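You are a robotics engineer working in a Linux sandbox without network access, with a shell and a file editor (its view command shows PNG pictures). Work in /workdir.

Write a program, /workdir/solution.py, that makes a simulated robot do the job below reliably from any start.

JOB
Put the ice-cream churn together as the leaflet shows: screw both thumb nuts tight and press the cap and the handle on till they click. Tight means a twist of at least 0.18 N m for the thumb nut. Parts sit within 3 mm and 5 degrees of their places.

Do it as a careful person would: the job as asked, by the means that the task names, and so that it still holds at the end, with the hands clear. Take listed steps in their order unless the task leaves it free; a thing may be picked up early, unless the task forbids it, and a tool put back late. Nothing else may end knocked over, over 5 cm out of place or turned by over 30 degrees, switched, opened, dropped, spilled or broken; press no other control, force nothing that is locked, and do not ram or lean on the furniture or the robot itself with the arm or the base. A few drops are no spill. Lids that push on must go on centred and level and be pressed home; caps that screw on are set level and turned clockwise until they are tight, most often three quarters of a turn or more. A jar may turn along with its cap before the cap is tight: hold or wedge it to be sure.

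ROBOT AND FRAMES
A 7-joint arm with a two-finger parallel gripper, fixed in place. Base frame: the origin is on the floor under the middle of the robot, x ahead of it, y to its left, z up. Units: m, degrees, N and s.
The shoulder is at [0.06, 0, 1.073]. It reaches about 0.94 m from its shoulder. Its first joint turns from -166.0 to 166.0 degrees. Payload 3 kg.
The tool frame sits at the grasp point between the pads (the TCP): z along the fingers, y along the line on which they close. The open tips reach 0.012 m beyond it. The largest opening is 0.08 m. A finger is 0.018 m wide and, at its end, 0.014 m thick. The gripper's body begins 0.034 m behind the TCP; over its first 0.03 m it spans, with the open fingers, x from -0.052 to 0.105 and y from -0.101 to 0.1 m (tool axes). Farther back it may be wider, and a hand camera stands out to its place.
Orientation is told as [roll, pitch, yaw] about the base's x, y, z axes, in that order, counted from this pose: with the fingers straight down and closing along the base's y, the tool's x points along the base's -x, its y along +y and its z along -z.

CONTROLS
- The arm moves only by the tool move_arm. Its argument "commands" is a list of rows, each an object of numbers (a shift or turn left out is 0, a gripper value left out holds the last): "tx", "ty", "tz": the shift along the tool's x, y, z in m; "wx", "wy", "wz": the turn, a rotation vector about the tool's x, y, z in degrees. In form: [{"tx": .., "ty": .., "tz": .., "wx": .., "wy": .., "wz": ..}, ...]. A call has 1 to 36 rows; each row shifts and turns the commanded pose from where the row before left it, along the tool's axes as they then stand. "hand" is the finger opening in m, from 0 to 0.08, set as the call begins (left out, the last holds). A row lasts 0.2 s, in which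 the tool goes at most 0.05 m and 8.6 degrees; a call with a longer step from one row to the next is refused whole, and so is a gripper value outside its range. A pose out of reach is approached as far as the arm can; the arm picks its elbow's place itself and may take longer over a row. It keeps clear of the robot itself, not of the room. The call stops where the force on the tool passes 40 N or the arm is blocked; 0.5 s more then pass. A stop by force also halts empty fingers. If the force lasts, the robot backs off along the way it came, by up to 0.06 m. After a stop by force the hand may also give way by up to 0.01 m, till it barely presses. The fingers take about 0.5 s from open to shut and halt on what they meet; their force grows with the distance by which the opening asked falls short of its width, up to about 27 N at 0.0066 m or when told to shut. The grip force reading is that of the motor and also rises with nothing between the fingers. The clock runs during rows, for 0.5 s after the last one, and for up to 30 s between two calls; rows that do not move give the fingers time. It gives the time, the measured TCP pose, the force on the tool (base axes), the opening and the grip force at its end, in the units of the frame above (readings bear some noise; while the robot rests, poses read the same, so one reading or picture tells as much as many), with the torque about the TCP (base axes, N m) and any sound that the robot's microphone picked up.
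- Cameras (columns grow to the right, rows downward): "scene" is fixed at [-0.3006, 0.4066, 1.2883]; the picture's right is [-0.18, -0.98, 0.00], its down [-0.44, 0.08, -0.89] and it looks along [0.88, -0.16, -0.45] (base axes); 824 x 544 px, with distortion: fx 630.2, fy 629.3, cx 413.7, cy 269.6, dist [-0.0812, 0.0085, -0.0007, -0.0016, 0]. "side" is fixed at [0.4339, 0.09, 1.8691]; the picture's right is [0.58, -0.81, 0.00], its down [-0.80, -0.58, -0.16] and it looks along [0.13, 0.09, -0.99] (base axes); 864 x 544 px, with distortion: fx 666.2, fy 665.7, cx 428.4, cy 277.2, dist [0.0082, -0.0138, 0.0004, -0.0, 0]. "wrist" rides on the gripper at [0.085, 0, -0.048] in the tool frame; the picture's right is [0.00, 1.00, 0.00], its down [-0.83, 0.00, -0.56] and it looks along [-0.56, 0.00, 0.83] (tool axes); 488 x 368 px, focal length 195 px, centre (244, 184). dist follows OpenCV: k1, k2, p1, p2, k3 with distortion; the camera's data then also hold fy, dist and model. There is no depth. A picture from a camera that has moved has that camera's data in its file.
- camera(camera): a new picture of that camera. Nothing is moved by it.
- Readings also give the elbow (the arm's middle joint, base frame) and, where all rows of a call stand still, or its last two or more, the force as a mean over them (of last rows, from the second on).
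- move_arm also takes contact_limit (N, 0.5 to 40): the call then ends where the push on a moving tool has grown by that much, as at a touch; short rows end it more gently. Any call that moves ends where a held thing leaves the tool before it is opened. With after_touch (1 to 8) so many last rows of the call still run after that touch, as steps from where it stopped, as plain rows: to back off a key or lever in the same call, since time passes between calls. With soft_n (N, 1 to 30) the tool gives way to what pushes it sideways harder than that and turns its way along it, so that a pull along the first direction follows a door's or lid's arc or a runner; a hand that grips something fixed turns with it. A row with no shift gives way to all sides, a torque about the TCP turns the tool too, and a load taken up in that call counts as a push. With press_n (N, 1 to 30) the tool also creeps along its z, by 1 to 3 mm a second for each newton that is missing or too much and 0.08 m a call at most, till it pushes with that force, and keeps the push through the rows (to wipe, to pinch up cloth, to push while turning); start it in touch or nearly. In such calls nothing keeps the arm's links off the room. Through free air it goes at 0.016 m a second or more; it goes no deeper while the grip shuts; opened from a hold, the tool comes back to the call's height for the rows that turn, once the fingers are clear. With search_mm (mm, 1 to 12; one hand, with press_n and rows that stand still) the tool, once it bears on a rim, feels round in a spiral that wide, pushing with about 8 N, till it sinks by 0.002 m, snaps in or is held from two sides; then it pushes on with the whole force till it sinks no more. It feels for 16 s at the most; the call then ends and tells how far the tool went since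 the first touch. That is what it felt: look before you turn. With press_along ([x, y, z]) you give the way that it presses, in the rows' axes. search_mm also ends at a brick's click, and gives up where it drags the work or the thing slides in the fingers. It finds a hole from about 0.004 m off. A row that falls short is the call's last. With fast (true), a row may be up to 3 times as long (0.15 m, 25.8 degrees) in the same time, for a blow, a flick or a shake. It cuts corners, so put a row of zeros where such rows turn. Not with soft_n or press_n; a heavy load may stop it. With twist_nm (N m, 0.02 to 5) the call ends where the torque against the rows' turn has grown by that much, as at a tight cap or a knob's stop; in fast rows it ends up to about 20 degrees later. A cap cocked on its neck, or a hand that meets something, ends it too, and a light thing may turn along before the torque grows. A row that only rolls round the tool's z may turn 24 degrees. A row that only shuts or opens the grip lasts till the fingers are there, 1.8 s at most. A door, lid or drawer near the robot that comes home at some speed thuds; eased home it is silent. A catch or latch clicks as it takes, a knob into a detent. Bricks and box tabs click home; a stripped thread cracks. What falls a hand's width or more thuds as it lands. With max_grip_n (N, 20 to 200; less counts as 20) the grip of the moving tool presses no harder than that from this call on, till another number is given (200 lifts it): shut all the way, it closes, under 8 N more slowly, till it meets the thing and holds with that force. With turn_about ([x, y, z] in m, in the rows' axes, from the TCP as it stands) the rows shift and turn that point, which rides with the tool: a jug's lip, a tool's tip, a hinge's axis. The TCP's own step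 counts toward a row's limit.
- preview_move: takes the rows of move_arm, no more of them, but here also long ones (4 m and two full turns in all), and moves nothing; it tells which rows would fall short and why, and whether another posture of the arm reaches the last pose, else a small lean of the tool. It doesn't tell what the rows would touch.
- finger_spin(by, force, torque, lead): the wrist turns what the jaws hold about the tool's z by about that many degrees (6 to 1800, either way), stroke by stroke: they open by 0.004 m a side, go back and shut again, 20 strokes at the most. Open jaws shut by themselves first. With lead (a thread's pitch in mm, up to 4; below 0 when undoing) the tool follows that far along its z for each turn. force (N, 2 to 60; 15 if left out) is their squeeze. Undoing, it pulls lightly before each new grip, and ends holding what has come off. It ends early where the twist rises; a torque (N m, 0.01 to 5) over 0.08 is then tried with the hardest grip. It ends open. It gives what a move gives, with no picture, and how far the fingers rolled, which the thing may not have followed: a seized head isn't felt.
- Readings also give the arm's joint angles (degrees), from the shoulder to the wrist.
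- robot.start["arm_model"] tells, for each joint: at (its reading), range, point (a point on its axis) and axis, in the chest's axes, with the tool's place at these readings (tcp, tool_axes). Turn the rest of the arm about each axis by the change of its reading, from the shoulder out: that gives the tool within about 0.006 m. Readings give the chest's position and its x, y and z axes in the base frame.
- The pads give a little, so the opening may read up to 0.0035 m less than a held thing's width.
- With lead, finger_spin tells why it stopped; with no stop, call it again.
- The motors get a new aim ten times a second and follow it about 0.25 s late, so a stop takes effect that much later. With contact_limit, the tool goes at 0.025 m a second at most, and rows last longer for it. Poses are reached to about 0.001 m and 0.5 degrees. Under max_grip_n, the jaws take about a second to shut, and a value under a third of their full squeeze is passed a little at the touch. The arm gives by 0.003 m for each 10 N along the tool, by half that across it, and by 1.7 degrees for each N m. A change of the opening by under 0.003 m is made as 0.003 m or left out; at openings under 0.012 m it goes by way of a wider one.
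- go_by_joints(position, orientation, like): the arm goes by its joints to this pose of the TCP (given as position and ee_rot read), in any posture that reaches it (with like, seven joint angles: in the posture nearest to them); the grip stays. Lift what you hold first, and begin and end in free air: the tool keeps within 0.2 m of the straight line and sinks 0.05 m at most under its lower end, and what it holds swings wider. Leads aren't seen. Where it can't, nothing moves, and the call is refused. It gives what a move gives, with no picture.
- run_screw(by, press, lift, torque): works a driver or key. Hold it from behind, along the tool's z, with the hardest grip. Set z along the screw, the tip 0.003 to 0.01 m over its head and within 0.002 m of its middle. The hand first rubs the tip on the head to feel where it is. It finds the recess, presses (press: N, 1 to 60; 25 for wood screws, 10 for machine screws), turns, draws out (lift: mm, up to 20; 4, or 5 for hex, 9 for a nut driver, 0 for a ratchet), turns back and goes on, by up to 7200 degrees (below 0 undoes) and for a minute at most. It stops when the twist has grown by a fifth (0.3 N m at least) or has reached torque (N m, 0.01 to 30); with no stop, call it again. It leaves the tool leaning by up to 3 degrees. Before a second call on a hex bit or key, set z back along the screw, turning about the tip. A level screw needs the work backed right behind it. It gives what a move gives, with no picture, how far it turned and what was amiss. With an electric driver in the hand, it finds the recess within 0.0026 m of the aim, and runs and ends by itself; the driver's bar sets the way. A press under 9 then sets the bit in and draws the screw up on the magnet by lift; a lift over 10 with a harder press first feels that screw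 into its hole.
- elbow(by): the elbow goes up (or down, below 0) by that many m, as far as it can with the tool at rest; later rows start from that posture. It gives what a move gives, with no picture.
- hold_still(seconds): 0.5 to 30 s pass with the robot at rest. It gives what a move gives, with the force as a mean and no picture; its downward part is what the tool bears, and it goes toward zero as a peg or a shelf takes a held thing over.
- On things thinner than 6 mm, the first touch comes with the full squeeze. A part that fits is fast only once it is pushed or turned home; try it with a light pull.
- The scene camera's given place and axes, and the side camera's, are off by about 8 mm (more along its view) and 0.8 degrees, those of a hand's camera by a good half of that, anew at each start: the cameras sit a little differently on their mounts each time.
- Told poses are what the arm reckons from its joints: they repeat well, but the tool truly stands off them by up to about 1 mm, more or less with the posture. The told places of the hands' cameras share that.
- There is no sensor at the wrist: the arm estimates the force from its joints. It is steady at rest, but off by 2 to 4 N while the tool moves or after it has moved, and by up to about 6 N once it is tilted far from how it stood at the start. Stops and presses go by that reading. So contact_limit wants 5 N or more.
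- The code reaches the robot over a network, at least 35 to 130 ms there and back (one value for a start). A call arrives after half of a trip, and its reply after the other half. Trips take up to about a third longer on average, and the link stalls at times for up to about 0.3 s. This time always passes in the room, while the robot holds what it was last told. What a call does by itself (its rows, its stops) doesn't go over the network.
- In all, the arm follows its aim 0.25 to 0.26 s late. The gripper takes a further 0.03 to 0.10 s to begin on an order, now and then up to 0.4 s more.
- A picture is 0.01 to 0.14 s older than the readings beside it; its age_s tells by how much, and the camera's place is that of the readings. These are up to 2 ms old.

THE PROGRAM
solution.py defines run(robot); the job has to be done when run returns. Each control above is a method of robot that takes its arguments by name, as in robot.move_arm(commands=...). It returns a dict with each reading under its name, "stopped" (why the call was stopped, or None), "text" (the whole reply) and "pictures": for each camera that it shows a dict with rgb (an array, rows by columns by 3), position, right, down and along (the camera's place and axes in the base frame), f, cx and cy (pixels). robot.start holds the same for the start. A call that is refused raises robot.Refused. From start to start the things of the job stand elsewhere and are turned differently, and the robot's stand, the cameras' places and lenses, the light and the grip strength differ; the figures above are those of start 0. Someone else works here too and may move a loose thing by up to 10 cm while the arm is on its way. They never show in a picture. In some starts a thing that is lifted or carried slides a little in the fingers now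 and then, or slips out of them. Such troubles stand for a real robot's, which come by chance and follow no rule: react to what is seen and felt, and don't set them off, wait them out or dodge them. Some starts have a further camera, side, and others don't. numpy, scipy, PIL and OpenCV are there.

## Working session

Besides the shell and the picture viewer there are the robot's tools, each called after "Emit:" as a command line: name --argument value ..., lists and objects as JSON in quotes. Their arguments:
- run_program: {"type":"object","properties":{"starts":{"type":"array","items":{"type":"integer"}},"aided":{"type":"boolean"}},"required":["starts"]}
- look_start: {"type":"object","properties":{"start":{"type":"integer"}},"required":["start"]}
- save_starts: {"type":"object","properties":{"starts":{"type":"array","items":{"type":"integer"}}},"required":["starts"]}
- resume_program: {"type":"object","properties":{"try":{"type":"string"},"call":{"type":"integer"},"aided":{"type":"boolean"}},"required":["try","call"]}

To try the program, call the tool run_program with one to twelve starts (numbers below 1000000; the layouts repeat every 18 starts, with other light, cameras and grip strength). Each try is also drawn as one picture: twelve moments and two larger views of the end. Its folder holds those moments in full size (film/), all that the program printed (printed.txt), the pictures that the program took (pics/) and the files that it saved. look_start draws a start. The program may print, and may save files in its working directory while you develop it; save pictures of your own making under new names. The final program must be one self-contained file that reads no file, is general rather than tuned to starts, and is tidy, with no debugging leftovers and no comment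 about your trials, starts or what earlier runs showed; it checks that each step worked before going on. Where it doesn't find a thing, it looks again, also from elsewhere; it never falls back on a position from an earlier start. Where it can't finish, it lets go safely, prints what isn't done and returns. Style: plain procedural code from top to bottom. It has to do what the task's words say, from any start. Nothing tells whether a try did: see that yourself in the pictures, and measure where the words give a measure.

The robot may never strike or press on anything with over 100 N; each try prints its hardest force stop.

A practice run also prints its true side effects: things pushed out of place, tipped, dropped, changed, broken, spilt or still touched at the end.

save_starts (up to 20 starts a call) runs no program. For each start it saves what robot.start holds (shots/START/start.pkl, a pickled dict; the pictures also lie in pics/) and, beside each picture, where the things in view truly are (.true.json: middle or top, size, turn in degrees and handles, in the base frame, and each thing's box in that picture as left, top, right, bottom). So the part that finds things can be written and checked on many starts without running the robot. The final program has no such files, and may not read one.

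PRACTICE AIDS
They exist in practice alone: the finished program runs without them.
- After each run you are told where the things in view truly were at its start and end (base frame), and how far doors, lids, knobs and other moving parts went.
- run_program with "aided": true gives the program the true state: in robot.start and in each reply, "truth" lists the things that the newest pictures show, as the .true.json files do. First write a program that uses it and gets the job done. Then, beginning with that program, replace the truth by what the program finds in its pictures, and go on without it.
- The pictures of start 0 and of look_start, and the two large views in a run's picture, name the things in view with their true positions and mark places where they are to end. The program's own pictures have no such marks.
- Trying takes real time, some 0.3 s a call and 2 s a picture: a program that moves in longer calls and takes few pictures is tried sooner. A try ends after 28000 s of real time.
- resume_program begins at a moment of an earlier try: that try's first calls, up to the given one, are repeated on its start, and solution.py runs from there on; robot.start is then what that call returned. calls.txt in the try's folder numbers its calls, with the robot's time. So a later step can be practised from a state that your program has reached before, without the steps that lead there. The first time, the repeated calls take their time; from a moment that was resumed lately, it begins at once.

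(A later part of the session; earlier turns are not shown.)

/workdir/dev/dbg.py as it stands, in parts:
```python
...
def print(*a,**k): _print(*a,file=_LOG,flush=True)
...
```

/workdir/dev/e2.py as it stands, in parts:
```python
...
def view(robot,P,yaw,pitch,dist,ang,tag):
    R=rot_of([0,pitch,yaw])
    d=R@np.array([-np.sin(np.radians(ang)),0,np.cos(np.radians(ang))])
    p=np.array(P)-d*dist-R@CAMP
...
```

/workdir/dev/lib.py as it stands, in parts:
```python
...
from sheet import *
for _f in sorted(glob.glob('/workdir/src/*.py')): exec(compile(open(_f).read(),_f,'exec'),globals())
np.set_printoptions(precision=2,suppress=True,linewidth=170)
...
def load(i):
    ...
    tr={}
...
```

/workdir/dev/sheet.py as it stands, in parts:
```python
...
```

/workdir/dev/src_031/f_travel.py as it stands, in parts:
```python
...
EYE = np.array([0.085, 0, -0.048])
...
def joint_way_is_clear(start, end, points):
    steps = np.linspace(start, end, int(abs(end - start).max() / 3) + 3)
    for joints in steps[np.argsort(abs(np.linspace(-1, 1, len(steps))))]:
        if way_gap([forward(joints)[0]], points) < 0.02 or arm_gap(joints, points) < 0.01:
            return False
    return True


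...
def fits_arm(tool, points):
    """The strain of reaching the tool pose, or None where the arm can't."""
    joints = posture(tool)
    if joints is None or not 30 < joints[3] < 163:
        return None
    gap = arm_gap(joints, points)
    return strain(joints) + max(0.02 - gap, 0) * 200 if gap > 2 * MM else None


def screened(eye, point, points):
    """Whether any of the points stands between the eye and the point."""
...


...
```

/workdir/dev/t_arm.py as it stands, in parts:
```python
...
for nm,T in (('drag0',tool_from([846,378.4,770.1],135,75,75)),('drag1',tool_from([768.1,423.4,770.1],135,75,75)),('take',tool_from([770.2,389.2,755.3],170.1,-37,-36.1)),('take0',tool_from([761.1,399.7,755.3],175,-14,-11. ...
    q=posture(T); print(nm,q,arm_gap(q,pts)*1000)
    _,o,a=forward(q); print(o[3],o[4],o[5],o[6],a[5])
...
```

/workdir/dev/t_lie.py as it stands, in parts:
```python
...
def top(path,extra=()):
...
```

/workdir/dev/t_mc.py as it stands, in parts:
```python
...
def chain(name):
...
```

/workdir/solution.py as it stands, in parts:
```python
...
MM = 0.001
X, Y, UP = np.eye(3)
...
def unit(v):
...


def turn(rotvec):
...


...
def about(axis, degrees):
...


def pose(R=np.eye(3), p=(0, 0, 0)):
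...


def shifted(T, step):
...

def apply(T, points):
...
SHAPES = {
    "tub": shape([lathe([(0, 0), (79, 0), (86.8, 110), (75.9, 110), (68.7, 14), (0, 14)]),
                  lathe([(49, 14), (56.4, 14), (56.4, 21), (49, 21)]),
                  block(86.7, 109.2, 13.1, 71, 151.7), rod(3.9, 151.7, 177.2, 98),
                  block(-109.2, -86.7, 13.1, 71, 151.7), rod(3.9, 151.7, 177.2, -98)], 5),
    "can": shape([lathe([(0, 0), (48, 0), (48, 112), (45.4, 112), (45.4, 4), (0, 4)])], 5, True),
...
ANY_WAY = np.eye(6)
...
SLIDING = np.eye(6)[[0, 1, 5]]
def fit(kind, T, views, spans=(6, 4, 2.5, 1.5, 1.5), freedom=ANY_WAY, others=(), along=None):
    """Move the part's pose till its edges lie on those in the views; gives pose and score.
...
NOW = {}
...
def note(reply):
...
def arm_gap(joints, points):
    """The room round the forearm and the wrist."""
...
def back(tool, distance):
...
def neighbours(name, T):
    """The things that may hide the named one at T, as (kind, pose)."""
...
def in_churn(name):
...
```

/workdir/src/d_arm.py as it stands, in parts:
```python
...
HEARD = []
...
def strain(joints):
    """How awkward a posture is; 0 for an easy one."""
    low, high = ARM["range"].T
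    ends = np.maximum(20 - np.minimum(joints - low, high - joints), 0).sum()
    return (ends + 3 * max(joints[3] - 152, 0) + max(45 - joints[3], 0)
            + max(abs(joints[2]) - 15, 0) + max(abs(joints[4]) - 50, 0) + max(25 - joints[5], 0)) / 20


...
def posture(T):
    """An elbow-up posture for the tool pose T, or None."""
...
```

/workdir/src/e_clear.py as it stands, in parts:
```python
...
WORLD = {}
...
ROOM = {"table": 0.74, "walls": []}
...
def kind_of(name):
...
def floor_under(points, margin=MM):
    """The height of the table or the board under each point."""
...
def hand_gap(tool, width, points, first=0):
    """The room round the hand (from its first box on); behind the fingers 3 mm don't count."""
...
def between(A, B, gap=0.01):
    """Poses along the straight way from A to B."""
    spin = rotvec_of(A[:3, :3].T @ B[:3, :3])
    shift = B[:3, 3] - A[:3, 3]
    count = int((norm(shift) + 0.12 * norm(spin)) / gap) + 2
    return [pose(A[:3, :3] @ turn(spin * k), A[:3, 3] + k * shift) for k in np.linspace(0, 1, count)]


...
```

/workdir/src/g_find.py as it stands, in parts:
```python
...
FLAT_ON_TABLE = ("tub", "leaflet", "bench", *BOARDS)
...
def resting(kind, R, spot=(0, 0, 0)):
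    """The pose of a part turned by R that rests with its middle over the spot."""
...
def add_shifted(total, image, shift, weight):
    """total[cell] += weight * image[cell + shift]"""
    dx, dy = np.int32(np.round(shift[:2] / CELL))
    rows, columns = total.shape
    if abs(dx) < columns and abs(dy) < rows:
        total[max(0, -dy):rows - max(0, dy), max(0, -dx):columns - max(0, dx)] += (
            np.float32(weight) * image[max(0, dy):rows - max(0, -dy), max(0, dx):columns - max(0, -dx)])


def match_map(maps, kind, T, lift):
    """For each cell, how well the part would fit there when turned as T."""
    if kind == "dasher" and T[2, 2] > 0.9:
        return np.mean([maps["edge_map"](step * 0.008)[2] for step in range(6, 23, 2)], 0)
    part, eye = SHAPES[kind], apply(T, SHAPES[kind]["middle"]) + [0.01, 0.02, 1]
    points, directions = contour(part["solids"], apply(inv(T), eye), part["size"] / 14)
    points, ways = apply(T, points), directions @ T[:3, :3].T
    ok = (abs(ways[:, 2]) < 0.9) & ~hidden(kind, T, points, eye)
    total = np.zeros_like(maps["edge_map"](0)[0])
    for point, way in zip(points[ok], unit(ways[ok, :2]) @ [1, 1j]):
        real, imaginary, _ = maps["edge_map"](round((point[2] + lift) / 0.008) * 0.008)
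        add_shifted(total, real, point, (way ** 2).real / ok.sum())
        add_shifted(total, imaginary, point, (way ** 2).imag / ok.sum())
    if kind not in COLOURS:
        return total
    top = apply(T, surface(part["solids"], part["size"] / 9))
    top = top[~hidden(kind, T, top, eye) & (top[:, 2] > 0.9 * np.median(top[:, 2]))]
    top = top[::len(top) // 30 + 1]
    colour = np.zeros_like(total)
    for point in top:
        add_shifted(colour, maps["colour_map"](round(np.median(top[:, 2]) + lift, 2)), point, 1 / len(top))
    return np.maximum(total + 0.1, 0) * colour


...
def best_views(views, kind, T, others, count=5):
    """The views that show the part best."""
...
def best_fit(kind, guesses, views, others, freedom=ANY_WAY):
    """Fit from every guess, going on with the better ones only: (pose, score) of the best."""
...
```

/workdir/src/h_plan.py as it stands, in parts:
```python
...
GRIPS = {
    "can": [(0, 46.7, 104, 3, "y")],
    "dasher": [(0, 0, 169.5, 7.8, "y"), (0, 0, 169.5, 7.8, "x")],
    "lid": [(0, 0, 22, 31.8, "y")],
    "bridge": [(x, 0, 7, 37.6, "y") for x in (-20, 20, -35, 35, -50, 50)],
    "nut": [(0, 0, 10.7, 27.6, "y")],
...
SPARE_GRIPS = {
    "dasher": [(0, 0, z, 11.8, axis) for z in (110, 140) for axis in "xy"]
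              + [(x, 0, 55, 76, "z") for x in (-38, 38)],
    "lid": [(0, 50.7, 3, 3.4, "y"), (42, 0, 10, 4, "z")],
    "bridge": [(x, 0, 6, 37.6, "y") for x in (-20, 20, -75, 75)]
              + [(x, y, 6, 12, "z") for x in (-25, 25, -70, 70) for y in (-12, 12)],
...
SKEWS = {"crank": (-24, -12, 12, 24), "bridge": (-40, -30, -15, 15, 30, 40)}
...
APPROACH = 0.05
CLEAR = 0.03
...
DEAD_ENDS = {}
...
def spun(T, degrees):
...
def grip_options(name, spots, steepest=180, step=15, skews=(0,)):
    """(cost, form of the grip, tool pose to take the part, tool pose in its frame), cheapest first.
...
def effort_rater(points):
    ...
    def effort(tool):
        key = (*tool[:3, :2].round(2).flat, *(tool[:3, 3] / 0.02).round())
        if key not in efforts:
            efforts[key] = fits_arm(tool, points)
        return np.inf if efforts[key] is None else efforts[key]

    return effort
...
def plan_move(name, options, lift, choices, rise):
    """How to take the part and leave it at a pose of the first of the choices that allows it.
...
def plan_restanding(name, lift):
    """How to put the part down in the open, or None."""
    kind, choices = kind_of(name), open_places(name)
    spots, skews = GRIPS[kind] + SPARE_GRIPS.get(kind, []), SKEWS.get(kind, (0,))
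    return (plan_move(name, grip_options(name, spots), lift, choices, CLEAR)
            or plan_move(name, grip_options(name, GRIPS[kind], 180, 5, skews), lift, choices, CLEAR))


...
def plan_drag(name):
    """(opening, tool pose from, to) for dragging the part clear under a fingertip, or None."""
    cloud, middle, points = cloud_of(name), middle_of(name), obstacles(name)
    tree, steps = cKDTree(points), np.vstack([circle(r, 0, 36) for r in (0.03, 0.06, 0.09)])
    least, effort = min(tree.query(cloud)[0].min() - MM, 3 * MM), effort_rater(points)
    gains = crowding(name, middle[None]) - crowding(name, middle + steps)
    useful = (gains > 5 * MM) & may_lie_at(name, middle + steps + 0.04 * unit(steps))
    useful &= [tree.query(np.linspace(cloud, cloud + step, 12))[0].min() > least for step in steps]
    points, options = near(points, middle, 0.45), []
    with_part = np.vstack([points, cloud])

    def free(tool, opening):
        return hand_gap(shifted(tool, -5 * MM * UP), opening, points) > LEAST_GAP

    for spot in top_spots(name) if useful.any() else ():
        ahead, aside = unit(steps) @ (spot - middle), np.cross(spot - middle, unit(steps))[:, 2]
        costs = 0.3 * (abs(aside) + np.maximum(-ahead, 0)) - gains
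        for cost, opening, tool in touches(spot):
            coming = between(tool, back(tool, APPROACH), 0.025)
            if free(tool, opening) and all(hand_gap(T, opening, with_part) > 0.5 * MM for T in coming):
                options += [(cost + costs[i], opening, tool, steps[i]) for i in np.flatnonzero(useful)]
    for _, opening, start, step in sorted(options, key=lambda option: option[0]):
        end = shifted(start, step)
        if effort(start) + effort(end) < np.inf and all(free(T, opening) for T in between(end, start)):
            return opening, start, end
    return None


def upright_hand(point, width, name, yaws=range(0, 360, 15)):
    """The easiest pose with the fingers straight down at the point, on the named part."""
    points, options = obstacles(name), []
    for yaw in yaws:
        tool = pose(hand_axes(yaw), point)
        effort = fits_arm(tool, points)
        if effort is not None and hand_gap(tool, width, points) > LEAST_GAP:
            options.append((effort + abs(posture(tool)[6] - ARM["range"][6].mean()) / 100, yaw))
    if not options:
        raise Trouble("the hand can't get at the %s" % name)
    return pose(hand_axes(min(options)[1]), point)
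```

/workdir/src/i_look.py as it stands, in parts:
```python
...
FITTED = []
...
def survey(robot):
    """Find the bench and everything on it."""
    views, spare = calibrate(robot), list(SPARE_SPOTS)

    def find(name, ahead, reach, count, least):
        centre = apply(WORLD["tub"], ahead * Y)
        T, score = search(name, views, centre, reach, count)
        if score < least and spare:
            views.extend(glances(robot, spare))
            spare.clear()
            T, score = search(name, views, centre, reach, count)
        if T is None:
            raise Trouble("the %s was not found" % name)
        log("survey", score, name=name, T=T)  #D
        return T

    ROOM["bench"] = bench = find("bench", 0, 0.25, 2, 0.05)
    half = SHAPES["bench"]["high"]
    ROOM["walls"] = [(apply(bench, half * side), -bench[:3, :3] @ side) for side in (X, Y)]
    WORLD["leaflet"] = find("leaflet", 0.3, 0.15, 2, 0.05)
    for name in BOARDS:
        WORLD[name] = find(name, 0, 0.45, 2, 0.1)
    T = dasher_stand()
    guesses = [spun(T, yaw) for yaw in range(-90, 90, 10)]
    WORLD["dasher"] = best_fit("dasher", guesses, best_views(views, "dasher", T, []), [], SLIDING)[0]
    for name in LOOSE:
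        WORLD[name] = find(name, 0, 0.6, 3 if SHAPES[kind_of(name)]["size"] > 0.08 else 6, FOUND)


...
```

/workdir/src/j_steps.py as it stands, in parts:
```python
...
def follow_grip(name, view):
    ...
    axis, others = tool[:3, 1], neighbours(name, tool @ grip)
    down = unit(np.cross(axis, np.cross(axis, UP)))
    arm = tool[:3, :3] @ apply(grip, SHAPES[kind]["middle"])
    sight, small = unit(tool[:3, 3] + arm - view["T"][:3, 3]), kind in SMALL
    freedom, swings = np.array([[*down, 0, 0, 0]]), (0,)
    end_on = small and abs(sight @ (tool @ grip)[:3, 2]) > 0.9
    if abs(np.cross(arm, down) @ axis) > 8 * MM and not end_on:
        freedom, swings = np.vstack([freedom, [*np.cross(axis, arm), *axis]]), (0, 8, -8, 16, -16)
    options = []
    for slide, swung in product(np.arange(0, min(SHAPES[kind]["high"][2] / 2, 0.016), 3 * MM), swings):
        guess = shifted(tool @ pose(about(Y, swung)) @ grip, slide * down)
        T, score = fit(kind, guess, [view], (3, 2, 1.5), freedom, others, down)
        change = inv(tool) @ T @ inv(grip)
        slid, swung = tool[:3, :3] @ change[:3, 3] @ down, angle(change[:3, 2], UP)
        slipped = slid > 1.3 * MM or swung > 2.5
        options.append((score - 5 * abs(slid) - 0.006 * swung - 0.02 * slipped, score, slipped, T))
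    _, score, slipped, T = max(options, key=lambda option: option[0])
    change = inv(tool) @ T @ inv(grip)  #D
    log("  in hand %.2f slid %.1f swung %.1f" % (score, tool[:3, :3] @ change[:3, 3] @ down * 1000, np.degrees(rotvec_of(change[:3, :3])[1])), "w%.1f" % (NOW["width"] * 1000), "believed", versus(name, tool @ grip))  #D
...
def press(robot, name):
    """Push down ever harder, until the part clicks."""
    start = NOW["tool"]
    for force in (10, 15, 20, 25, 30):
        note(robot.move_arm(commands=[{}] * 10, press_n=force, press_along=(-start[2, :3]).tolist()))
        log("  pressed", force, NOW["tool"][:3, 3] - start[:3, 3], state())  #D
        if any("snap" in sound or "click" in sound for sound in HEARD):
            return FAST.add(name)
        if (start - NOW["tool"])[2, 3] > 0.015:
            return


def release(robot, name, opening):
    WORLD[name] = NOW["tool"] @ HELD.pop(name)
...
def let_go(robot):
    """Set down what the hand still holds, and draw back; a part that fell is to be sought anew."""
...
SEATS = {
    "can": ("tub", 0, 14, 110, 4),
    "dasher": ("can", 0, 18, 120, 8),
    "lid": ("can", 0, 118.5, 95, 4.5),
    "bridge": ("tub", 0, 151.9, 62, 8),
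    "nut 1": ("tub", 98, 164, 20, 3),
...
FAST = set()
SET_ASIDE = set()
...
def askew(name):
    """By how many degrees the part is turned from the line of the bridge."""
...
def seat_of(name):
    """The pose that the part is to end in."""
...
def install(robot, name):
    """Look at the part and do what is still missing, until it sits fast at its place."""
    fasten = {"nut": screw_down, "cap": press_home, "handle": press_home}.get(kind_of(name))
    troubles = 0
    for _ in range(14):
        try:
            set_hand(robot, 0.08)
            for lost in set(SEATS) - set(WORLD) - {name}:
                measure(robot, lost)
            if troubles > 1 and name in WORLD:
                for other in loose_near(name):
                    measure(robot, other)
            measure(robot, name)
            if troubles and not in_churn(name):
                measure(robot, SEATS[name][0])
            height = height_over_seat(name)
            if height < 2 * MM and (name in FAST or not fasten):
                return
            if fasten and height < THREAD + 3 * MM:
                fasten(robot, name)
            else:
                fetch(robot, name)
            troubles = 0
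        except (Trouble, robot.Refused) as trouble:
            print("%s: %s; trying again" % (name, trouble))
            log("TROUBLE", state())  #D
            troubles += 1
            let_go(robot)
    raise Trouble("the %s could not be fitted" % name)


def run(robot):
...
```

```bash
cd /workdir/dev; sed -i 's/    q=posture(T); print(nm,q,arm_gap(q,pts)\*1000)/    q=posture(T)\n    if q is None: print(nm,None); continue\n    print(nm,q,arm_gap(q,pts)*1000)/; s/^print(ARM.*//' t_arm.py; OMP_NUM_THREADS=1 python3 t_arm.py; python3 - <<'E'
import pickle
D=pickle.load(open('/workdir/shots/0/start.pkl','rb')) if __import__('os').path.exists('/workdir/shots/0/start.pkl') else None
print(D['text'][:1500] if D else None)
E
```

```text
drag0 None
drag1 [27.45 67.76  1.11 63.17 65.93 33.62 80.26] 3.301767141816181
[0.35 0.15 1.12] [0.65 0.31 0.93] [0.65 0.31 0.93] [0.75 0.36 0.84] [0.34 0.63 0.7 ]
[370.66 336.01 302.24 269.59 238.29 206.64 169.42 133.38  99.81  72.23  58.3 ] [0.62 0.37 0.92]
take [  30.57   81.07   -0.16   33.69  -10.2    61.8  -108.77] 2.0009114472795546
[0.34 0.17 1.04] [0.67 0.36 0.95] [0.67 0.36 0.95] [0.76 0.4  0.85] [-0.56  0.81 -0.16]
[314.34 281.54 250.33 221.21 194.87 172.   135.53 101.02  71.6   55.05  61.52] [0.62 0.37 0.92]
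take0 [  30.42   78.52   -0.17   38.17   -3.85   59.78 -136.55] 6.656047014324678
[0.34 0.16 1.05] [0.67 0.36 0.96] [0.67 0.36 0.96] [0.75 0.4  0.85] [-0.53  0.85 -0.06]
[322.81 290.05 258.83 229.58 202.99 176.64 140.2  105.8   76.24  58.53  62.29] [0.62 0.37 0.92]
time: 0.0
position: [0.4968, -0.0448, 1.091]
ee_rot: [0.0, 0.0, 0.0]
wrist_force: [0.0, 0.0, 0.0]
torque: [0.0, 0.0, 0.0]
gripper_width: 0.08
gripper_force: 0.0
joint angles: [-3.5, -19.7, -2.1, 136.6, -0.8, 63.1, -5.1]
elbow: [0.031, -0.0009, 1.3978]
chest position: [0.0, 0.0001, 1.0728]
chest axes: [[1.0, -0.0002, 0.0], [0.0002, 1.0, 0.0], [0.0, 0.0, 1.0]]
```

```bash
cd /workdir; cp -r src dev/src_042; python3 - <<'E'
import re
def sub(f,a,b):
    s=open(f).read(); assert s.count(a)==1,(f,a,s.count(a)); open(f,'w').write(s.replace(a,b))
sub('src/f_travel.py','''    """The strain of reaching the tool pose, or None where the arm can't."""
    joints = posture(tool)
    if joints is None or not 30 < joints[3] < 163:
        return None
    gap = arm_gap(joints, points)
    return strain(joints) + max(0.02 - gap, 0) * 200 if gap > 2 * MM else None
''','''    """The strain of reaching the tool pose; infinite where the arm can't."""
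    joints = posture(tool)
    if joints is None or not 34 < joints[3] < 163:
        return np.inf
    gap = arm_gap(joints, points)
    return strain(joints) + max(0.03 - gap, 0) * 200 if gap > 0.012 else np.inf
''')
sub('src/f_travel.py','''            effort = fits_arm(tool, points)
            if effort is not None:
                cost += effort + 4 * screened(apply(tool, EYE), point, screens)
                if cost < least:
                    best, least = tool, cost
''','''            cost += fits_arm(tool, points) + 4 * screened(apply(tool, EYE), point, screens)
            if cost < least:
                best, least = tool, cost
''')
sub('src/f_travel.py','arm_gap(joints, points) < 0.01:','arm_gap(joints, points) < 0.015:')
sub('src/h_plan.py','''        key = (*tool[:3, :2].round(2).flat, *(tool[:3, 3] / 0.02).round())
        if key not in efforts:
            efforts[key] = fits_arm(tool, points)
        return np.inf if efforts[key] is None else efforts[key]
''','''        for cell in (0.02, 0.005):
            key = (cell, *tool[:3, :2].round(2).flat, *(tool[:3, 3] / cell).round())
            if key not in efforts:
                efforts[key] = fits_arm(tool, points)
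            if not 0.3 < efforts[key] < np.inf:
                break
        return efforts[key]
''')
sub('src/h_plan.py','if effort is not None and hand_gap','if effort < np.inf and hand_gap')
sub('src/d_arm.py','''    return (ends + 3 * max(joints[3] - 152, 0) + max(45 - joints[3], 0)
            + max(abs(joints[2]) - 15, 0) + max(abs(joints[4]) - 50, 0) + max(25 - joints[5], 0)) / 20
''','''    elbow = 3 * max(joints[3] - 152, 0) + max(55 - joints[3], 0) + max(abs(joints[2]) - 15, 0)
    wrist = max(abs(joints[4]) - 50, 0) + max(25 - joints[5], 0)
    return (ends + elbow + wrist) / 20
''')
sub('src/j_steps.py','''    for _ in range(14):
        try:''','''    for attempt in range(14):
        try:''')
sub('src/j_steps.py','if troubles and not in_churn(name):','if attempt and not in_churn(name):')
sub('src/j_steps.py','''            troubles += 1
            let_go(robot)
''','''            troubles += 1
            let_go(robot)
            if troubles == 7:
                break
''')
E
./build.sh; awk 'length>100{print FILENAME":"FNR": "$0}' solution.py; python3 -m pyflakes solution.py 2>&1 | head; grep -n "fits_arm" src/*.py dev/t_mc.py dev/t_plan.py
```

```text
solution.py:661:     return [pose(A[:3, :3] @ turn(spin * k), A[:3, 3] + k * shift) for k in np.linspace(0, 1, count)]
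solution.py:839:     edges = cv2.Canny(np.int16(slope.real * 50), np.int16(slope.imag * 50), 70, 110, L2gradient=True)
solution.py:876:         lens = np.array([[view["f"], 0, view["centre"][0]], [0, view["f"], view["centre"][1]], [0, 0, 1]])
solution.py:920:             np.float32(weight) * image[max(0, dy):rows - max(0, -dy), max(0, dx):columns - max(0, -dx)])
solution.py:943:         add_shifted(colour, maps["colour_map"](round(np.median(top[:, 2]) + lift, 2)), point, 1 / len(top))
solution.py:952:     lifts = (floor_under(spots) - ROOM["table"]).reshape(size).round(3) * (kind not in FLAT_ON_TABLE)
solution.py:954:     matches = np.array([sum(match_map(maps, kind, T, lift) * (lifts == lift) for lift in np.unique(lifts))
solution.py:971:     return [about(UP, yaw) @ about(Y, tilt) for tilt in tilts for yaw in (yaws if tilt % 180 else [0])]
solution.py:1065:         ok = (abs(apply(inv(ROOM["bench"]), spots)[:, :2]) < SHAPES["bench"]["high"][:2] + 0.01).all(1)
solution.py:1095:         fits = [fit(kind, T @ pose(p=shift * MM * X), views, (4, 2.5, 1.5), ANY_WAY, others, T[:3, 0])
solution.py:1156:     spots = dice.choice(churn, len(turns)) - np.einsum("nij,nj->ni", turns, dice.choice(samples[0], len(turns)))
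solution.py:1394:             or plan_move(name, grip_options(name, GRIPS[kind], 180, 5, skews), lift, choices, CLEAR))
solution.py:1433:     for (opening, roll, y), lean, yaw in product(hands, (0, 15, -15, 30, -30, 45), range(0, 360, 15)):
solution.py:1458:             if free(tool, opening) and all(hand_gap(T, opening, with_part) > 0.5 * MM for T in coming):
solution.py:1459:                 options += [(cost + costs[i], opening, tool, steps[i]) for i in np.flatnonzero(useful)]
solution.py:1462:         if effort(start) + effort(end) < np.inf and all(free(T, opening) for T in between(end, start)):
solution.py:1496:                (-0.17, 0.02, 0.29, -30, 0), (-0.15, -0.16, 0.27, 40, 0), (-0.35, -0.05, 0.27, -60, 0))
solution.py:1580:     WORLD["dasher"] = best_fit("dasher", guesses, best_views(views, "dasher", T, []), [], SLIDING)[0]
solution.py:1619:     return name != "tub" and np.hypot(x, y) < 0.115 and z > 0.04 and z - SHAPES[kind_of(name)]["middle"][2] > 0.012
solution.py:1649:         freedom = np.array([[*np.cross(axis, arm), *axis] for axis in np.eye(3)] + [[0, 0, 1, 0, 0, 0]])
solution.py:1650:     fits = [fit(kind, shifted(T, z * MM * UP), views, (4, 2.5, 1.5, 1.5), freedom, neighbours(name, T))
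solution.py:1706:     for slide, swung in product(np.arange(0, min(SHAPES[kind]["high"][2] / 2, 0.016), 3 * MM), swings):
solution.py:1788:         note(robot.move_arm(commands=[{}] * 10, press_n=force, press_along=(-start[2, :3]).tolist()))
solution.py:1887:     T = WORLD["tub"] @ pose(about(UP, askew("dasher") if name == "crank" else 0), [x * MM, 0, z * MM])
python3.13: No module named pyflakes
src/f_travel.py:74:def fits_arm(tool, points):
src/f_travel.py:109:            cost += fits_arm(tool, points) + 4 * screened(apply(tool, EYE), point, screens)
src/h_plan.py:113:                efforts[key] = fits_arm(tool, points)
src/h_plan.py:302:        effort = fits_arm(tool, points)
```

```bash
cd /workdir; cat dev/t_mc.py; cat dev/ev.py; cat dev/drop.py
```

```text
# t_mc.py seed n kinds...: random landing poses -> is there a chain of plans?
from lib import *
from t_lie import top
ST=dict(can=[90],dasher=[89,-89],lid=[180],bridge=[0,90,90],crank=[180,90,-90],nut=[0,90,180],bush=[0,80,180],cap=[90,180],handle=[86])
runs=sorted(glob.glob('/workdir/runs/023_start*'))
def setup(seed,name):
    R=np.random.default_rng(seed); d=runs[R.integers(len(runs))]; S=pickle.load(open(d+'/state_survey.pkl','rb'))
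    for k,v in S.items():
        if k!='FITTED': globals()[k].clear(); globals()[k].update(v)
    FITTED.clear(); DEAD_ENDS.clear(); SET_ASIDE.clear(); kind=kind_of(name)
    for n in SEATS:
        if n==name: break
        WORLD[n]=seat_of(n); FITTED.append(n)
    a,b=middle_of(name),WORLD['tub'][:3,3]; pts=obstacles(name)
    while True:
        spot=a+(b-a)*R.uniform(.1,1)+R.normal(0,.06,3); spot[2]=floor_under(spot[None])[0]; tilt=R.choice(ST[kind])
        T=resting(kind,about(UP,R.uniform(0,360))@about(Y if SHAPES[kind]['round'] else X,tilt),spot)
        if may_lie_at(name,spot[None])[0] and room_gap(cloud_of(name,T)).min()>-.002 and cdist(cloud_of(name,T)[::3],near(pts,spot,.3)).min()>.003: break
    WORLD[name]=T; return tilt
def d2(T): return '%.0f'%(angle(-T[:3,2],UP)*np.sign(T[2,0]))
def chain(name):
    kind, seat, rise = kind_of(name), seat_of(name), SEATS[name][3] * MM; o=''
    if kind == "nut": seat = shifted(seat, THREAD * UP)
    spins = range(0, 360, 30) if SHAPES[kind]["round"] else (0, 180) if kind == "bridge" else (0,)
    for k in range(7):
        plan = plan_move(name, grip_options(name,GRIPS[kind],STEEPEST[kind]), 0.04, [[spun(seat, spin) for spin in spins]], rise)
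        if plan: return True,o+' D%.0f(%s>%s)'%(plan['cost'],d2(plan['take']),d2(plan['goal']@inv(plan['grip'])))
        DEAD_ENDS.setdefault(name,[]).append(WORLD[name]); plan=plan_restanding(name,0.04); who=name
        if not plan:
            for who in loose_near(name):
                if who=='dasher' or who in SET_ASIDE: continue
                SET_ASIDE.add(who); plan=plan_restanding(who,.04)
                if plan: o+=' aside '+who; break
        if not plan:
            sh=plan_shove(name)
            if sh: d=(sh[1]-sh[0])[:3,3]; WORLD[name]=shifted(WORLD[name],d-.012*unit(d)); o+=' shove%.0f'%(norm(d)*1000); continue
        if not plan: return False,o+' NONE'
        G=plan['goal']; t=angle(G[:3,2],UP); o+=' R%.0f(w%.0f %s>%s t%.0f)'%(plan['cost'],plan['width']*1000,d2(plan['take']),d2(G@inv(plan['grip'])),t)
        if t<(80 if kind_of(who) in('lid','bridge') else 20) and who!='dasher':
            m=apply(G,SHAPES[kind_of(who)]['middle']); m[2]=floor_under(m[None])[0]; G=resting(kind_of(who),swing(G[:3,2],UP)@G[:3,:3],m)
        WORLD[who]=G
    return False,o+' LOOP'
if __name__=='__main__':
    s0,n=int(sys.argv[1]),int(sys.argv[2])
    for name in sys.argv[3:]:
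        bad=0; t0=time.time()
        for seed in range(s0,s0+n):
            tilt=setup(seed,name); rel=apply(inv(WORLD['tub']),middle_of(name)); ok,o=chain(name); bad+=not ok
            if not ok or os.environ.get('ALL'): print(name,seed,'t%d'%tilt,(rel[:2]*1000).round(),o,flush=True)
        print('==',name,'bad',bad,'of',n,'%.0fs'%(time.time()-t0),flush=True)
# ev.py RUN [pattern-to-skip]: compact list of unusual events per start
import sys,glob,re
for d in sorted(glob.glob('/workdir/runs/%s*'%sys.argv[1])):
    L=open(d+'/log.txt').read().split('\n'); cur=''; out=[]; done=[]
    for i,l in enumerate(L):
        t=re.match(r'\[(\d+) c\d+ p(\d+)\]',l); tag='%s/p%s'%t.groups() if t else ''
        m=re.search(r'\] plan  (\w+( \d)?)',l)
        if m: cur=m.group(1)
        if 'SLIPPED' in l:
            m=re.search(r'hand (\S+) slid (\S+) swung (\S+).*?(err \[.*?\] true t\d+|$)',L[i-1]); out.append('%s %s slip s%s %smm %s° %s'%(tag,cur,*m.groups()[:3],re.sub(r' +',' ',m.group(4))))
        elif 'carry:' in l: out.append('%s %s %s'%(tag,cur,re.sub(r'F\[.*?\]','',l.split('carry:')[1].strip())[:70]))
        elif 'trying again' in l and not any('carry:' in x for x in L[max(0,i-40):i] if not 'trying' in x and L[i-1]==x): out.append(l[:80].replace('; trying again',''))
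        elif 'truth:' in l and 'moved' in l and not 'None' in l:
            a,b=[eval(x) for x in re.findall(r'\[.*?\]',l)]
            if b[2]>a[2]-.015: out.append(l.strip()[7:])
        elif 'FORCED DROP' in l: out.append('\n   %s DROP %s'%(tag,re.sub(r' +',' ',l.split('DROP')[1].split(' t')[0])))
        elif re.search(r'\] (find again|searched)',l): out.append(re.sub(r' +',' ',re.sub(r' h-?\d+ y\S+','',l.split('] ',1)[1]))[:100])
        elif 'restanding' in l: out.append(tag+' restand')
        elif re.search(r'lowered  [1-9]',l) and not re.search(r'lowered  ',L[i+1]+L[i+2]): out.append('%s %s nudges %s'%(tag,cur,l.split('lowered')[1][:24]))
        elif 'Stopped' in l or 'Error' in l or 'put together' in l: out.append(l[:110])
    o=[]
    for x in out:
        if len(sys.argv)>2 and re.search(sys.argv[2],x): continue
        key=re.sub(r'^\d+/p\d+ ','',x)
        if any(key==re.sub(r'^\d+/p\d+ ','',y) for y in o[-2:]) and 'slip' not in x: continue
        o.append(x)
    print(d.split('start')[1],':',' | '.join(o))
# dev harness: let parts fall on purpose, once each, at a random phase of the carry
import random
DROP={}
def plan_drops(robot):
    seed=int(abs(robot.start['pictures']['scene']['position'][0])*1e6); R=random.Random(seed)
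    for n in SEATS:
        if R.random()<DROP_P.get(kind_of(n),0): DROP[n]=R.choice(['lift','travel','travel','travel','hover']),R.uniform(.1,.9)
    print('drops',DROP)
def fall(robot,name):
    log('FORCED DROP',name,DROP.pop(name),desc(NOW['tool']@HELD[name]))
    set_hand(robot,NOW['width']+.006); note(robot.hold_still(seconds=.5)); set_hand(robot,0.)
_by_joints=by_joints; _follow=follow_grip; _install=install; _assemble=assemble
def by_joints(robot,T,joints):
    for n in HELD:
        if DROP.get(n,'-')[0]=='travel':
            q=NOW['joints']+DROP[n][1]*(joints-NOW['joints']); _by_joints(robot,forward(q)[0],q); fall(robot,n)
    return _by_joints(robot,T,joints)
def follow_grip(name,view):
    ph=DROP.get(name,'-')[0]
    if ph=='lift' or ph=='hover' and norm((NOW['tool']@HELD[name]-seat_of(name))[:2,3])<.01: fall(ROBOT[0],name)
    return _follow(name,view)
ROBOT=[]
def assemble(robot):
    ROBOT.append(robot); plan_drops(robot); _assemble(robot)
DROP_P=dict(can=.4,dasher=.5,lid=.5,bridge=.5,nut=.3,bush=.5,crank=.5,cap=.5,handle=.5)
```

```bash
cd /workdir; python3 - <<'E'
def sub(f,a,b):
    s=open(f).read(); assert s.count(a)==1,(f,a,s.count(a)); open(f,'w').write(s.replace(a,b))
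sub('src/e_clear.py','''    count = int((norm(shift) + 0.12 * norm(spin)) / gap) + 2
    return [pose(A[:3, :3] @ turn(spin * k), A[:3, 3] + k * shift) for k in np.linspace(0, 1, count)]
''','''    shares = np.linspace(0, 1, int((norm(shift) + 0.12 * norm(spin)) / gap) + 2)
    return [pose(A[:3, :3] @ turn(spin * k), A[:3, 3] + k * shift) for k in shares]
''')
g='src/g_find.py'
sub(g,'''    edges = cv2.Canny(np.int16(slope.real * 50), np.int16(slope.imag * 50), 70, 110, L2gradient=True)
''','''    dx, dy = np.int16(slope.real * 50), np.int16(slope.imag * 50)
    edges = cv2.Canny(dx, dy, 70, 110, L2gradient=True)
''')
sub(g,'''        lens = np.array([[view["f"], 0, view["centre"][0]], [0, view["f"], view["centre"][1]], [0, 0, 1]])
''','''        f, (cx, cy) = view["f"], view["centre"]
        lens = np.array([[f, 0, cx], [0, f, cy], [0, 0, 1]])
''')
sub(g,'''        total[max(0, -dy):rows - max(0, dy), max(0, -dx):columns - max(0, dx)] += (
            np.float32(weight) * image[max(0, dy):rows - max(0, -dy), max(0, dx):columns - max(0, -dx)])
''','''        piece = image[max(0, dy):rows - max(0, -dy), max(0, dx):columns - max(0, -dx)]
        target = total[max(0, -dy):rows - max(0, dy), max(0, -dx):columns - max(0, dx)]
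        target += np.float32(weight) * piece
''')
sub(g,'''    colour = np.zeros_like(total)
    for point in top:
        add_shifted(colour, maps["colour_map"](round(np.median(top[:, 2]) + lift, 2)), point, 1 / len(top))
''','''    colour = np.zeros_like(total)
    for point in top:
        likes = maps["colour_map"](round(np.median(top[:, 2]) + lift, 2))
        add_shifted(colour, likes, point, 1 / len(top))
''')
sub(g,'''    lifts = (floor_under(spots) - ROOM["table"]).reshape(size).round(3) * (kind not in FLAT_ON_TABLE)
    poses = [resting(kind, R) for R in turns]
    matches = np.array([sum(match_map(maps, kind, T, lift) * (lifts == lift) for lift in np.unique(lifts))
                        for T in poses])
''','''    lifts = (floor_under(spots) - ROOM["table"]) * (kind not in FLAT_ON_TABLE)
    lifts, poses = lifts.reshape(size).round(3), [resting(kind, R) for R in turns]
    matches = np.array([sum(match_map(maps, kind, T, lift) * (lifts == lift)
                            for lift in np.unique(lifts)) for T in poses])
''')
sub(g,'''    return [about(UP, yaw) @ about(Y, tilt) for tilt in tilts for yaw in (yaws if tilt % 180 else [0])]
''','''    return [about(UP, yaw) @ about(Y, tilt)
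            for tilt in tilts for yaw in (yaws if tilt % 180 else [0])]
''')
sub(g,'''        ok = (abs(apply(inv(ROOM["bench"]), spots)[:, :2]) < SHAPES["bench"]["high"][:2] + 0.01).all(1)
''','''        beyond = abs(apply(inv(ROOM["bench"]), spots)) - SHAPES["bench"]["high"]
        ok = (beyond[:, :2] < 0.01).all(1)
''')
sub(g,'''        fits = [fit(kind, T @ pose(p=shift * MM * X), views, (4, 2.5, 1.5), ANY_WAY, others, T[:3, 0])
                for shift in range(-56, 57, 8)]
''','''        slid = [T @ pose(p=shift * MM * X) for shift in range(-56, 57, 8)]
        fits = [fit(kind, guess, views, (4, 2.5, 1.5), ANY_WAY, others, T[:3, 0]) for guess in slid]
''')
sub(g,'''    spots = dice.choice(churn, len(turns)) - np.einsum("nij,nj->ni", turns, dice.choice(samples[0], len(turns)))
''','''    spots = dice.choice(churn, len(turns))
    spots -= np.einsum("nij,nj->ni", turns, dice.choice(samples[0], len(turns)))
''')
h='src/h_plan.py'
sub(h,'''    spots, skews = GRIPS[kind] + SPARE_GRIPS.get(kind, []), SKEWS.get(kind, (0,))
    return (plan_move(name, grip_options(name, spots), lift, choices, CLEAR)
            or plan_move(name, grip_options(name, GRIPS[kind], 180, 5, skews), lift, choices, CLEAR))
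''','''    options = grip_options(name, GRIPS[kind] + SPARE_GRIPS.get(kind, []))
    plan = plan_move(name, options, lift, choices, CLEAR)
    if not plan:
        options = grip_options(name, GRIPS[kind], 180, 5, SKEWS.get(kind, (0,)))
        plan = plan_move(name, options, lift, choices, CLEAR)
    return plan
''')
sub(h,'''    for (opening, roll, y), lean, yaw in product(hands, (0, 15, -15, 30, -30, 45), range(0, 360, 15)):
''','''    leans, yaws = (0, 15, -15, 30, -30, 45), range(0, 360, 15)
    for (opening, roll, y), lean, yaw in product(hands, leans, yaws):
''')
sub(h,'''            coming = between(tool, back(tool, APPROACH), 0.025)
            if free(tool, opening) and all(hand_gap(T, opening, with_part) > 0.5 * MM for T in coming):
                options += [(cost + costs[i], opening, tool, steps[i]) for i in np.flatnonzero(useful)]
''','''            way = between(tool, back(tool, APPROACH), 0.025)
            if free(tool, opening) and all(hand_gap(T, opening, with_part) > 0.5 * MM for T in way):
                options += [(cost + more, opening, tool, step)
                            for more, step in zip(costs[useful], steps[useful])]
''')
sub(h,'''        end = shifted(start, step)
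        if effort(start) + effort(end) < np.inf and all(free(T, opening) for T in between(end, start)):
            return opening, start, end
''','''        end = shifted(start, step)
        if effort(start) + effort(end) < 3 and all(free(T, opening) for T in between(end, start)):
            return opening, start, end
''')
i='src/i_look.py'
sub(i,'''               (-0.17, 0.02, 0.29, -30, 0), (-0.15, -0.16, 0.27, 40, 0), (-0.35, -0.05, 0.27, -60, 0))
''','''               (-0.17, 0.02, 0.29, -30, 0), (-0.15, -0.16, 0.27, 40, 0),
               (-0.35, -0.05, 0.27, -60, 0))
''')
sub(i,'''    guesses = [spun(T, yaw) for yaw in range(-90, 90, 10)]
    WORLD["dasher"] = best_fit("dasher", guesses, best_views(views, "dasher", T, []), [], SLIDING)[0]
''','''    guesses, best = [spun(T, yaw) for yaw in range(-90, 90, 10)], best_views(views, "dasher", T, [])
    WORLD["dasher"] = best_fit("dasher", guesses, best, [], SLIDING)[0]
''')
sub(i,'''    return name != "tub" and np.hypot(x, y) < 0.115 and z > 0.04 and z - SHAPES[kind_of(name)]["middle"][2] > 0.012
''','''    raised = z > max(0.04, SHAPES[kind_of(name)]["middle"][2] + 0.012)
    return name != "tub" and np.hypot(x, y) < 0.115 and raised
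''')
sub(i,'''        freedom = np.array([[*np.cross(axis, arm), *axis] for axis in np.eye(3)] + [[0, 0, 1, 0, 0, 0]])
    fits = [fit(kind, shifted(T, z * MM * UP), views, (4, 2.5, 1.5, 1.5), freedom, neighbours(name, T))
            for z in (0, 4, 8, -4, -8)]
''','''        freedom = np.array([[*np.cross(axis, arm), *axis] for axis in np.eye(3)] + [ANY_WAY[2]])
    guesses, others = [shifted(T, z * MM * UP) for z in (0, 4, 8, -4, -8)], neighbours(name, T)
    fits = [fit(kind, guess, views, (4, 2.5, 1.5, 1.5), freedom, others) for guess in guesses]
''')
j='src/j_steps.py'
sub(j,'''    options = []
    for slide, swung in product(np.arange(0, min(SHAPES[kind]["high"][2] / 2, 0.016), 3 * MM), swings):
''','''    slides, options = np.arange(0, min(SHAPES[kind]["high"][2] / 2, 0.016), 3 * MM), []
    for slide, swung in product(slides, swings):
''')
sub(j,'''    start = NOW["tool"]
    for force in (10, 15, 20, 25, 30):
        note(robot.move_arm(commands=[{}] * 10, press_n=force, press_along=(-start[2, :3]).tolist()))
''','''    start = NOW["tool"]
    down = (-start[2, :3]).tolist()
    for force in (10, 15, 20, 25, 30):
        note(robot.move_arm(commands=[{}] * 10, press_n=force, press_along=down))
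''')
sub(j,'''            return FAST.add(name)
        if (start - NOW["tool"])[2, 3] > 0.015:
            return
''','''            FAST.add(name)
        if name in FAST or (start - NOW["tool"])[2, 3] > 0.015:
            return
''')
sub(j,'''    T = WORLD["tub"] @ pose(about(UP, askew("dasher") if name == "crank" else 0), [x * MM, 0, z * MM])
''','''    R = about(UP, askew("dasher") if name == "crank" else 0)
    T = WORLD["tub"] @ pose(R, [x * MM, 0, z * MM])
''')
sub('dev/t_mc.py','''            sh=plan_shove(name)
            if sh: d=(sh[1]-sh[0])[:3,3]; WORLD[name]=shifted(WORLD[name],d-.012*unit(d)); o+=' shove%.0f'%(norm(d)*1000); continue''','''            sh=plan_drag(name)
            if sh: d=(sh[2]-sh[1])[:3,3]; WORLD[name]=shifted(WORLD[name],.8*d); o+=' drag%.0f'%(norm(d)*1000); continue''')
E
./build.sh; awk 'length>100{print FILENAME":"FNR": "$0}' solution.py; cat dev/t_plan.py; ls -d runs/0[23]*/state_survey.pkl | wc -l
```

```text
from lib import *
def d2(T): return '%.0f'%(angle(-T[:3,2],UP)*np.sign(T[2,0]))
for r in sys.argv[1:]:
    P=loadrun('023_start'+r,'survey'); out=[]; t0=time.time()
    cachef='/tmp/world_%s.pkl'%r
    if os.path.exists(cachef): WORLD.update(pickle.load(open(cachef,'rb')))
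    else:
        for name in LOOSE:
            Q=[q for q in P if q.get('subject')==name]; T,s=recognise(name,WORLD[name],[V_(q) for q in Q])
            if s>.2: WORLD[name]=T
        pickle.dump(WORLD,open(cachef,'wb'))
    print(r,end=': ',flush=True); FITTED.clear()
    for name in SEATS:
        t0=time.time()
        kind, seat, rise = kind_of(name), seat_of(name), SEATS[name][3] * MM
        if kind == "nut": seat = shifted(seat, THREAD * UP)
        spins = range(0, 360, 30) if SHAPES[kind]["round"] else (0, 180) if kind == "bridge" else (0,)
        o=name[:4]+'[t%.0f]'%angle(WORLD[name][:3,2],UP)
        for k in range(6):
            plan = plan_move(name, grip_options(name,GRIPS[kind][2]), 0.04, [[spun(seat, spin) for spin in spins]], rise)
            if plan: o+=' %.1f(%s>%s)'%(plan['cost'],d2(plan['take']),d2(plan['goal']@inv(plan['grip']))); break
            plan=plan_restanding(name,0.04); who=name
            if not plan:
                gaps = {other: norm(cloud_of(other) - middle_of(name), axis=1).min() for other in SEATS if other != name and other not in FITTED}
                for who in sorted(gaps,key=gaps.get):
                    if gaps[who]<.15:
                        plan=plan_restanding(who,.04)
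                        if plan: o+=' aside '+who; break
            if not plan: o+=' IMPOSSIBLE'; break
            o+=' R%.1f(%s>%s t%.0f)'%(plan['cost'],d2(plan['take']),d2(plan['goal']@inv(plan['grip'])),angle(plan["goal"][:3,2],UP))+str((plan["goal"][:3,3]*1000).round()); WORLD[who]=plan['goal']
        WORLD[name]=seat_of(name); FITTED.append(name); print(o,'%.0fs'%(time.time()-t0),end=' | ',flush=True)
    print()
44
```

```bash
cd /workdir; python3 - <<'E'
def sub(f,a,b):
    s=open(f).read(); assert s.count(a)==1,(f,a,s.count(a)); open(f,'w').write(s.replace(a,b))
sub('src/j_steps.py','''        if any("snap" in sound or "click" in sound for sound in HEARD):
            FAST.add(name)
        if name in FAST or (start - NOW["tool"])[2, 3] > 0.015:
            return
''','''        if any("snap" in sound or "click" in sound for sound in HEARD):
            FAST.add(name)
            HEARD.clear()
            break
        if (start - NOW["tool"])[2, 3] > 0.015:
            break
''')
E
cat > dev/t_all.py <<'E'
from lib import *
import t_mc
M=t_mc
seen={}
for d in sorted(glob.glob('/workdir/runs/0[234]*/state_survey.pkl')):
    seen[int(d.split('start')[1].split('/')[0])%18]=d
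for lay in sorted(seen)[int(sys.argv[1])::2]:
    S=pickle.load(open(seen[lay],'rb'))
    for k,v in S.items():
        if k!='FITTED': globals()[k].clear(); globals()[k].update(v)
    FITTED.clear(); DEAD_ENDS.clear(); SET_ASIDE.clear(); o=''; t0=time.time()
    for name in SEATS:
        ok,s=M.chain(name); WORLD[name]=seat_of(name); FITTED.append(name)
        if not ok or 'R' in s or float(s.split('D')[1].split('(')[0])>4: o+=' | '+name+s
    print(lay,'%.0fs'%(time.time()-t0),o,flush=True)
E
cd dev; (OMP_NUM_THREADS=1 python3 t_all.py 0 > /tmp/a0 2>&1 & OMP_NUM_THREADS=1 python3 t_all.py 1 > /tmp/a1 2>&1; wait); cat /tmp/a0 /tmp/a1 | sort -n
```

```text
0 43s  | lid D6(40>40) | crank R3(w9 -12>25 t0) D2(0>0) | handle D8(31>-55)
1 47s  | lid D6(39>40) | nut 2 R10(w28 -17>20 t90) D6(45>-45) | handle R10(w26 3>74 t16) D0(0>0)
2 21s  | lid D7(32>40) | handle D5(43>-45)
3 271s  | lid D8(32>40) | bridge aside handle R8(w26 -13>55 t0) aside crank R2(w9 -2>0 t0) drag90 D7(-1>0) | nut 1 aside bush R0(w28 -1>0 t0) drag30 D6(35>35)
4 26s  | lid D8(33>40) | crank D5(11>10) | cap D8(28>-65) | handle D6(45>-45)
5 27s  | lid D6(31>40) | handle R9(w26 -0>-15 t90) D6(35>-55)
6 31s  | lid D6(40>40) | bridge R7(w38 -20>-20 t0) D3(0>0) | handle D8(27>-60)
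7 33s  | lid D6(40>40) | bridge D6(-12>-15) | handle D5(40>-50)
8 48s  | lid D6(40>40) | nut 2 R9(w28 2>0 t90) D7(45>-45) | crank D7(16>15) | cap R14(w19 51>-25 t100) D14(30>-70) | handle D10(35>-50)
9 26s  | lid D7(33>40) | bridge D5(6>0) | handle D13(-26>65)
11 46s  | lid D6(40>40) | bush NONE | handle D5(46>-40)
12 59s  | can D5(15>25) | lid D7(34>40) | nut 1 D5(18>15) | nut 2 R8(w28 25>20 t90) D5(40>-50) | crank R1(w9 1>0 t0) D2(0>0) | handle D13(19>-75)
13 28s  | lid D8(32>40) | handle D12(-26>65)
14 38s  | lid D5(24>40) | handle D7(14>-75)
15 68s  | lid D7(31>40) | bridge aside handle R13(w26 -2>69 t16) aside nut 2 R0(w28 1>0 t0) aside bush R0(w28 -0>0 t0) drag60 drag30 NONE
17 27s  | lid D7(29>40) | handle D6(17>-70)
```

```bash
cd /workdir/dev; sed -i "s#glob.glob('/workdir/src/\*.py')#glob.glob(os.environ.get('SRC','/workdir/src')+'/*.py')#" lib.py; sed -i 's/for lay in sorted(seen)\[int(sys.argv\[1\])::2\]:/for lay in map(int,sys.argv[1:]):/; s/print(lay,/print(lay,seen[lay][14:26],/' t_all.py; (SRC=/workdir/dev/src_042 OMP_NUM_THREADS=1 python3 t_all.py 3 > /tmp/a0 2>&1 & SRC=/workdir/dev/src_042 OMP_NUM_THREADS=1 python3 t_all.py 11 15 > /tmp/a1 2>&1; wait); cat /tmp/a0 /tmp/a1; ls -d ../runs/0[234]*/ | tr '\n' ' '; cat t_lie.py | head -30
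```

```text
3 030_start57/ 169s  | lid D8(32>40) | bridge D8(-5>-5) | nut 1 aside handle R7(w26 -12>55 t0) aside crank R1(w9 -2>0 t0) R11(w28 45>45 t0) D0(0>0)
11 031_start65/ 46s  | lid D6(40>40) | bush NONE | handle D5(46>-40)
15 037_start87/ 61s  | lid D7(31>40) | bridge aside handle R12(w26 -2>69 t16) aside nut 2 R0(w28 1>0 t0) aside bush R0(w28 -0>0 t0) drag60 drag30 NONE
../runs/020_start7/ ../runs/021_start7/ ../runs/022_start7/ ../runs/023_start18/ ../runs/023_start19/ ../runs/023_start21/ ../runs/023_start22/ ../runs/023_start23/ ../runs/023_start25/ ../runs/023_start26/ ../runs/023_start27/ ../runs/023_start29/ ../runs/023_start30/ ../runs/023_start31/ ../runs/023_start33/ ../runs/024_start18/ ../runs/024_start19/ ../runs/024_start25/ ../runs/024_start26/ ../runs/025_start36/ ../runs/025_start37/ ../runs/025_start38/ ../runs/025_start39/ ../runs/025_start40/ ../runs/025_start41/ ../runs/025_start42/ ../runs/025_start44/ ../runs/025_start45/ ../runs/025_start47/ ../runs/025_start48/ ../runs/025_start50/ ../runs/026_start45/ ../runs/027_start0/ ../runs/028_start45/ ../runs/029_start33/ ../runs/030_start54/ ../runs/030_start57/ ../runs/030_start62/ ../runs/030_start69/ ../runs/031_start55/ ../runs/031_start58/ ../runs/031_start59/ ../runs/031_start65/ ../runs/031_start66/ ../runs/031_start71/ ../runs/032_start59/ ../runs/033_start66/ ../runs/034_start55/ ../runs/035_start71/ ../runs/036_start65/ ../runs/037_start73/ ../runs/037_start74/ ../runs/037_start78/ ../runs/037_start81/ ../runs/037_start85/ ../runs/037_start87/ ../runs/038_start85/ ../runs/039_start85/ ../runs/040_start74/ ../runs/041_start87/ ../runs/042_start87/ from lib import *
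from collections import Counter
def top(path,extra=()):
    im=np.full((800,1000,3),255,np.uint8); c=WORLD['tub'][:2,3]; R=WORLD['tub'][:2,:2]
    def px(p): q=(p[:,:2]-c)@R*900; return np.int32(np.c_[500+q[:,0],420-q[:,1]])
    for n in WORLD:
        for p,u in zip(cloud_of(n)[::2],px(cloud_of(n)[::2])): cv2.circle(im,tuple(map(int,u)),0,(int(min(255,(p[2]-.74)*1200)),90,0),-1)
    cv2.circle(im,tuple(map(int,px(ARM['point'][:1])[0])),8,(0,0,255),-1)
    for pts in extra:
        for u in px(pts): cv2.circle(im,tuple(map(int,u)),2,(0,0,255),-1)
    cv2.imwrite(path,im); return im
if __name__=='__main__':
  ims=[]
  for r,name in (('031_start59','dasher'),('031_start66','dasher')):
    loadrun(r); ims.append(top('/tmp/a.png'))
    far=obstacles(name); pts=near(far,WORLD[name][:3,3],.33); wp=np.vstack([pts,cloud_of(name)]); C=Counter()
    for cost,form,take,grip in grip_options(name,180):
        w=form[0][3]*MM
        why='palm' if hand_gap(take,w,pts,FINGER_BOXES)<LEAST_GAP else 'open' if not opening_cost(take,w,pts,wp) else 'arm' if fits_arm(take,far) is None else 'ok'
        C[form[0][2],form[1],why]+=1
    print(sorted(C.items())); print([len(g) for g in open_places(name)],free_spot(name))
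  cv2.imwrite('/workdir/v/t.png',np.hstack([im[100:650,150:850] for im in ims]))
```

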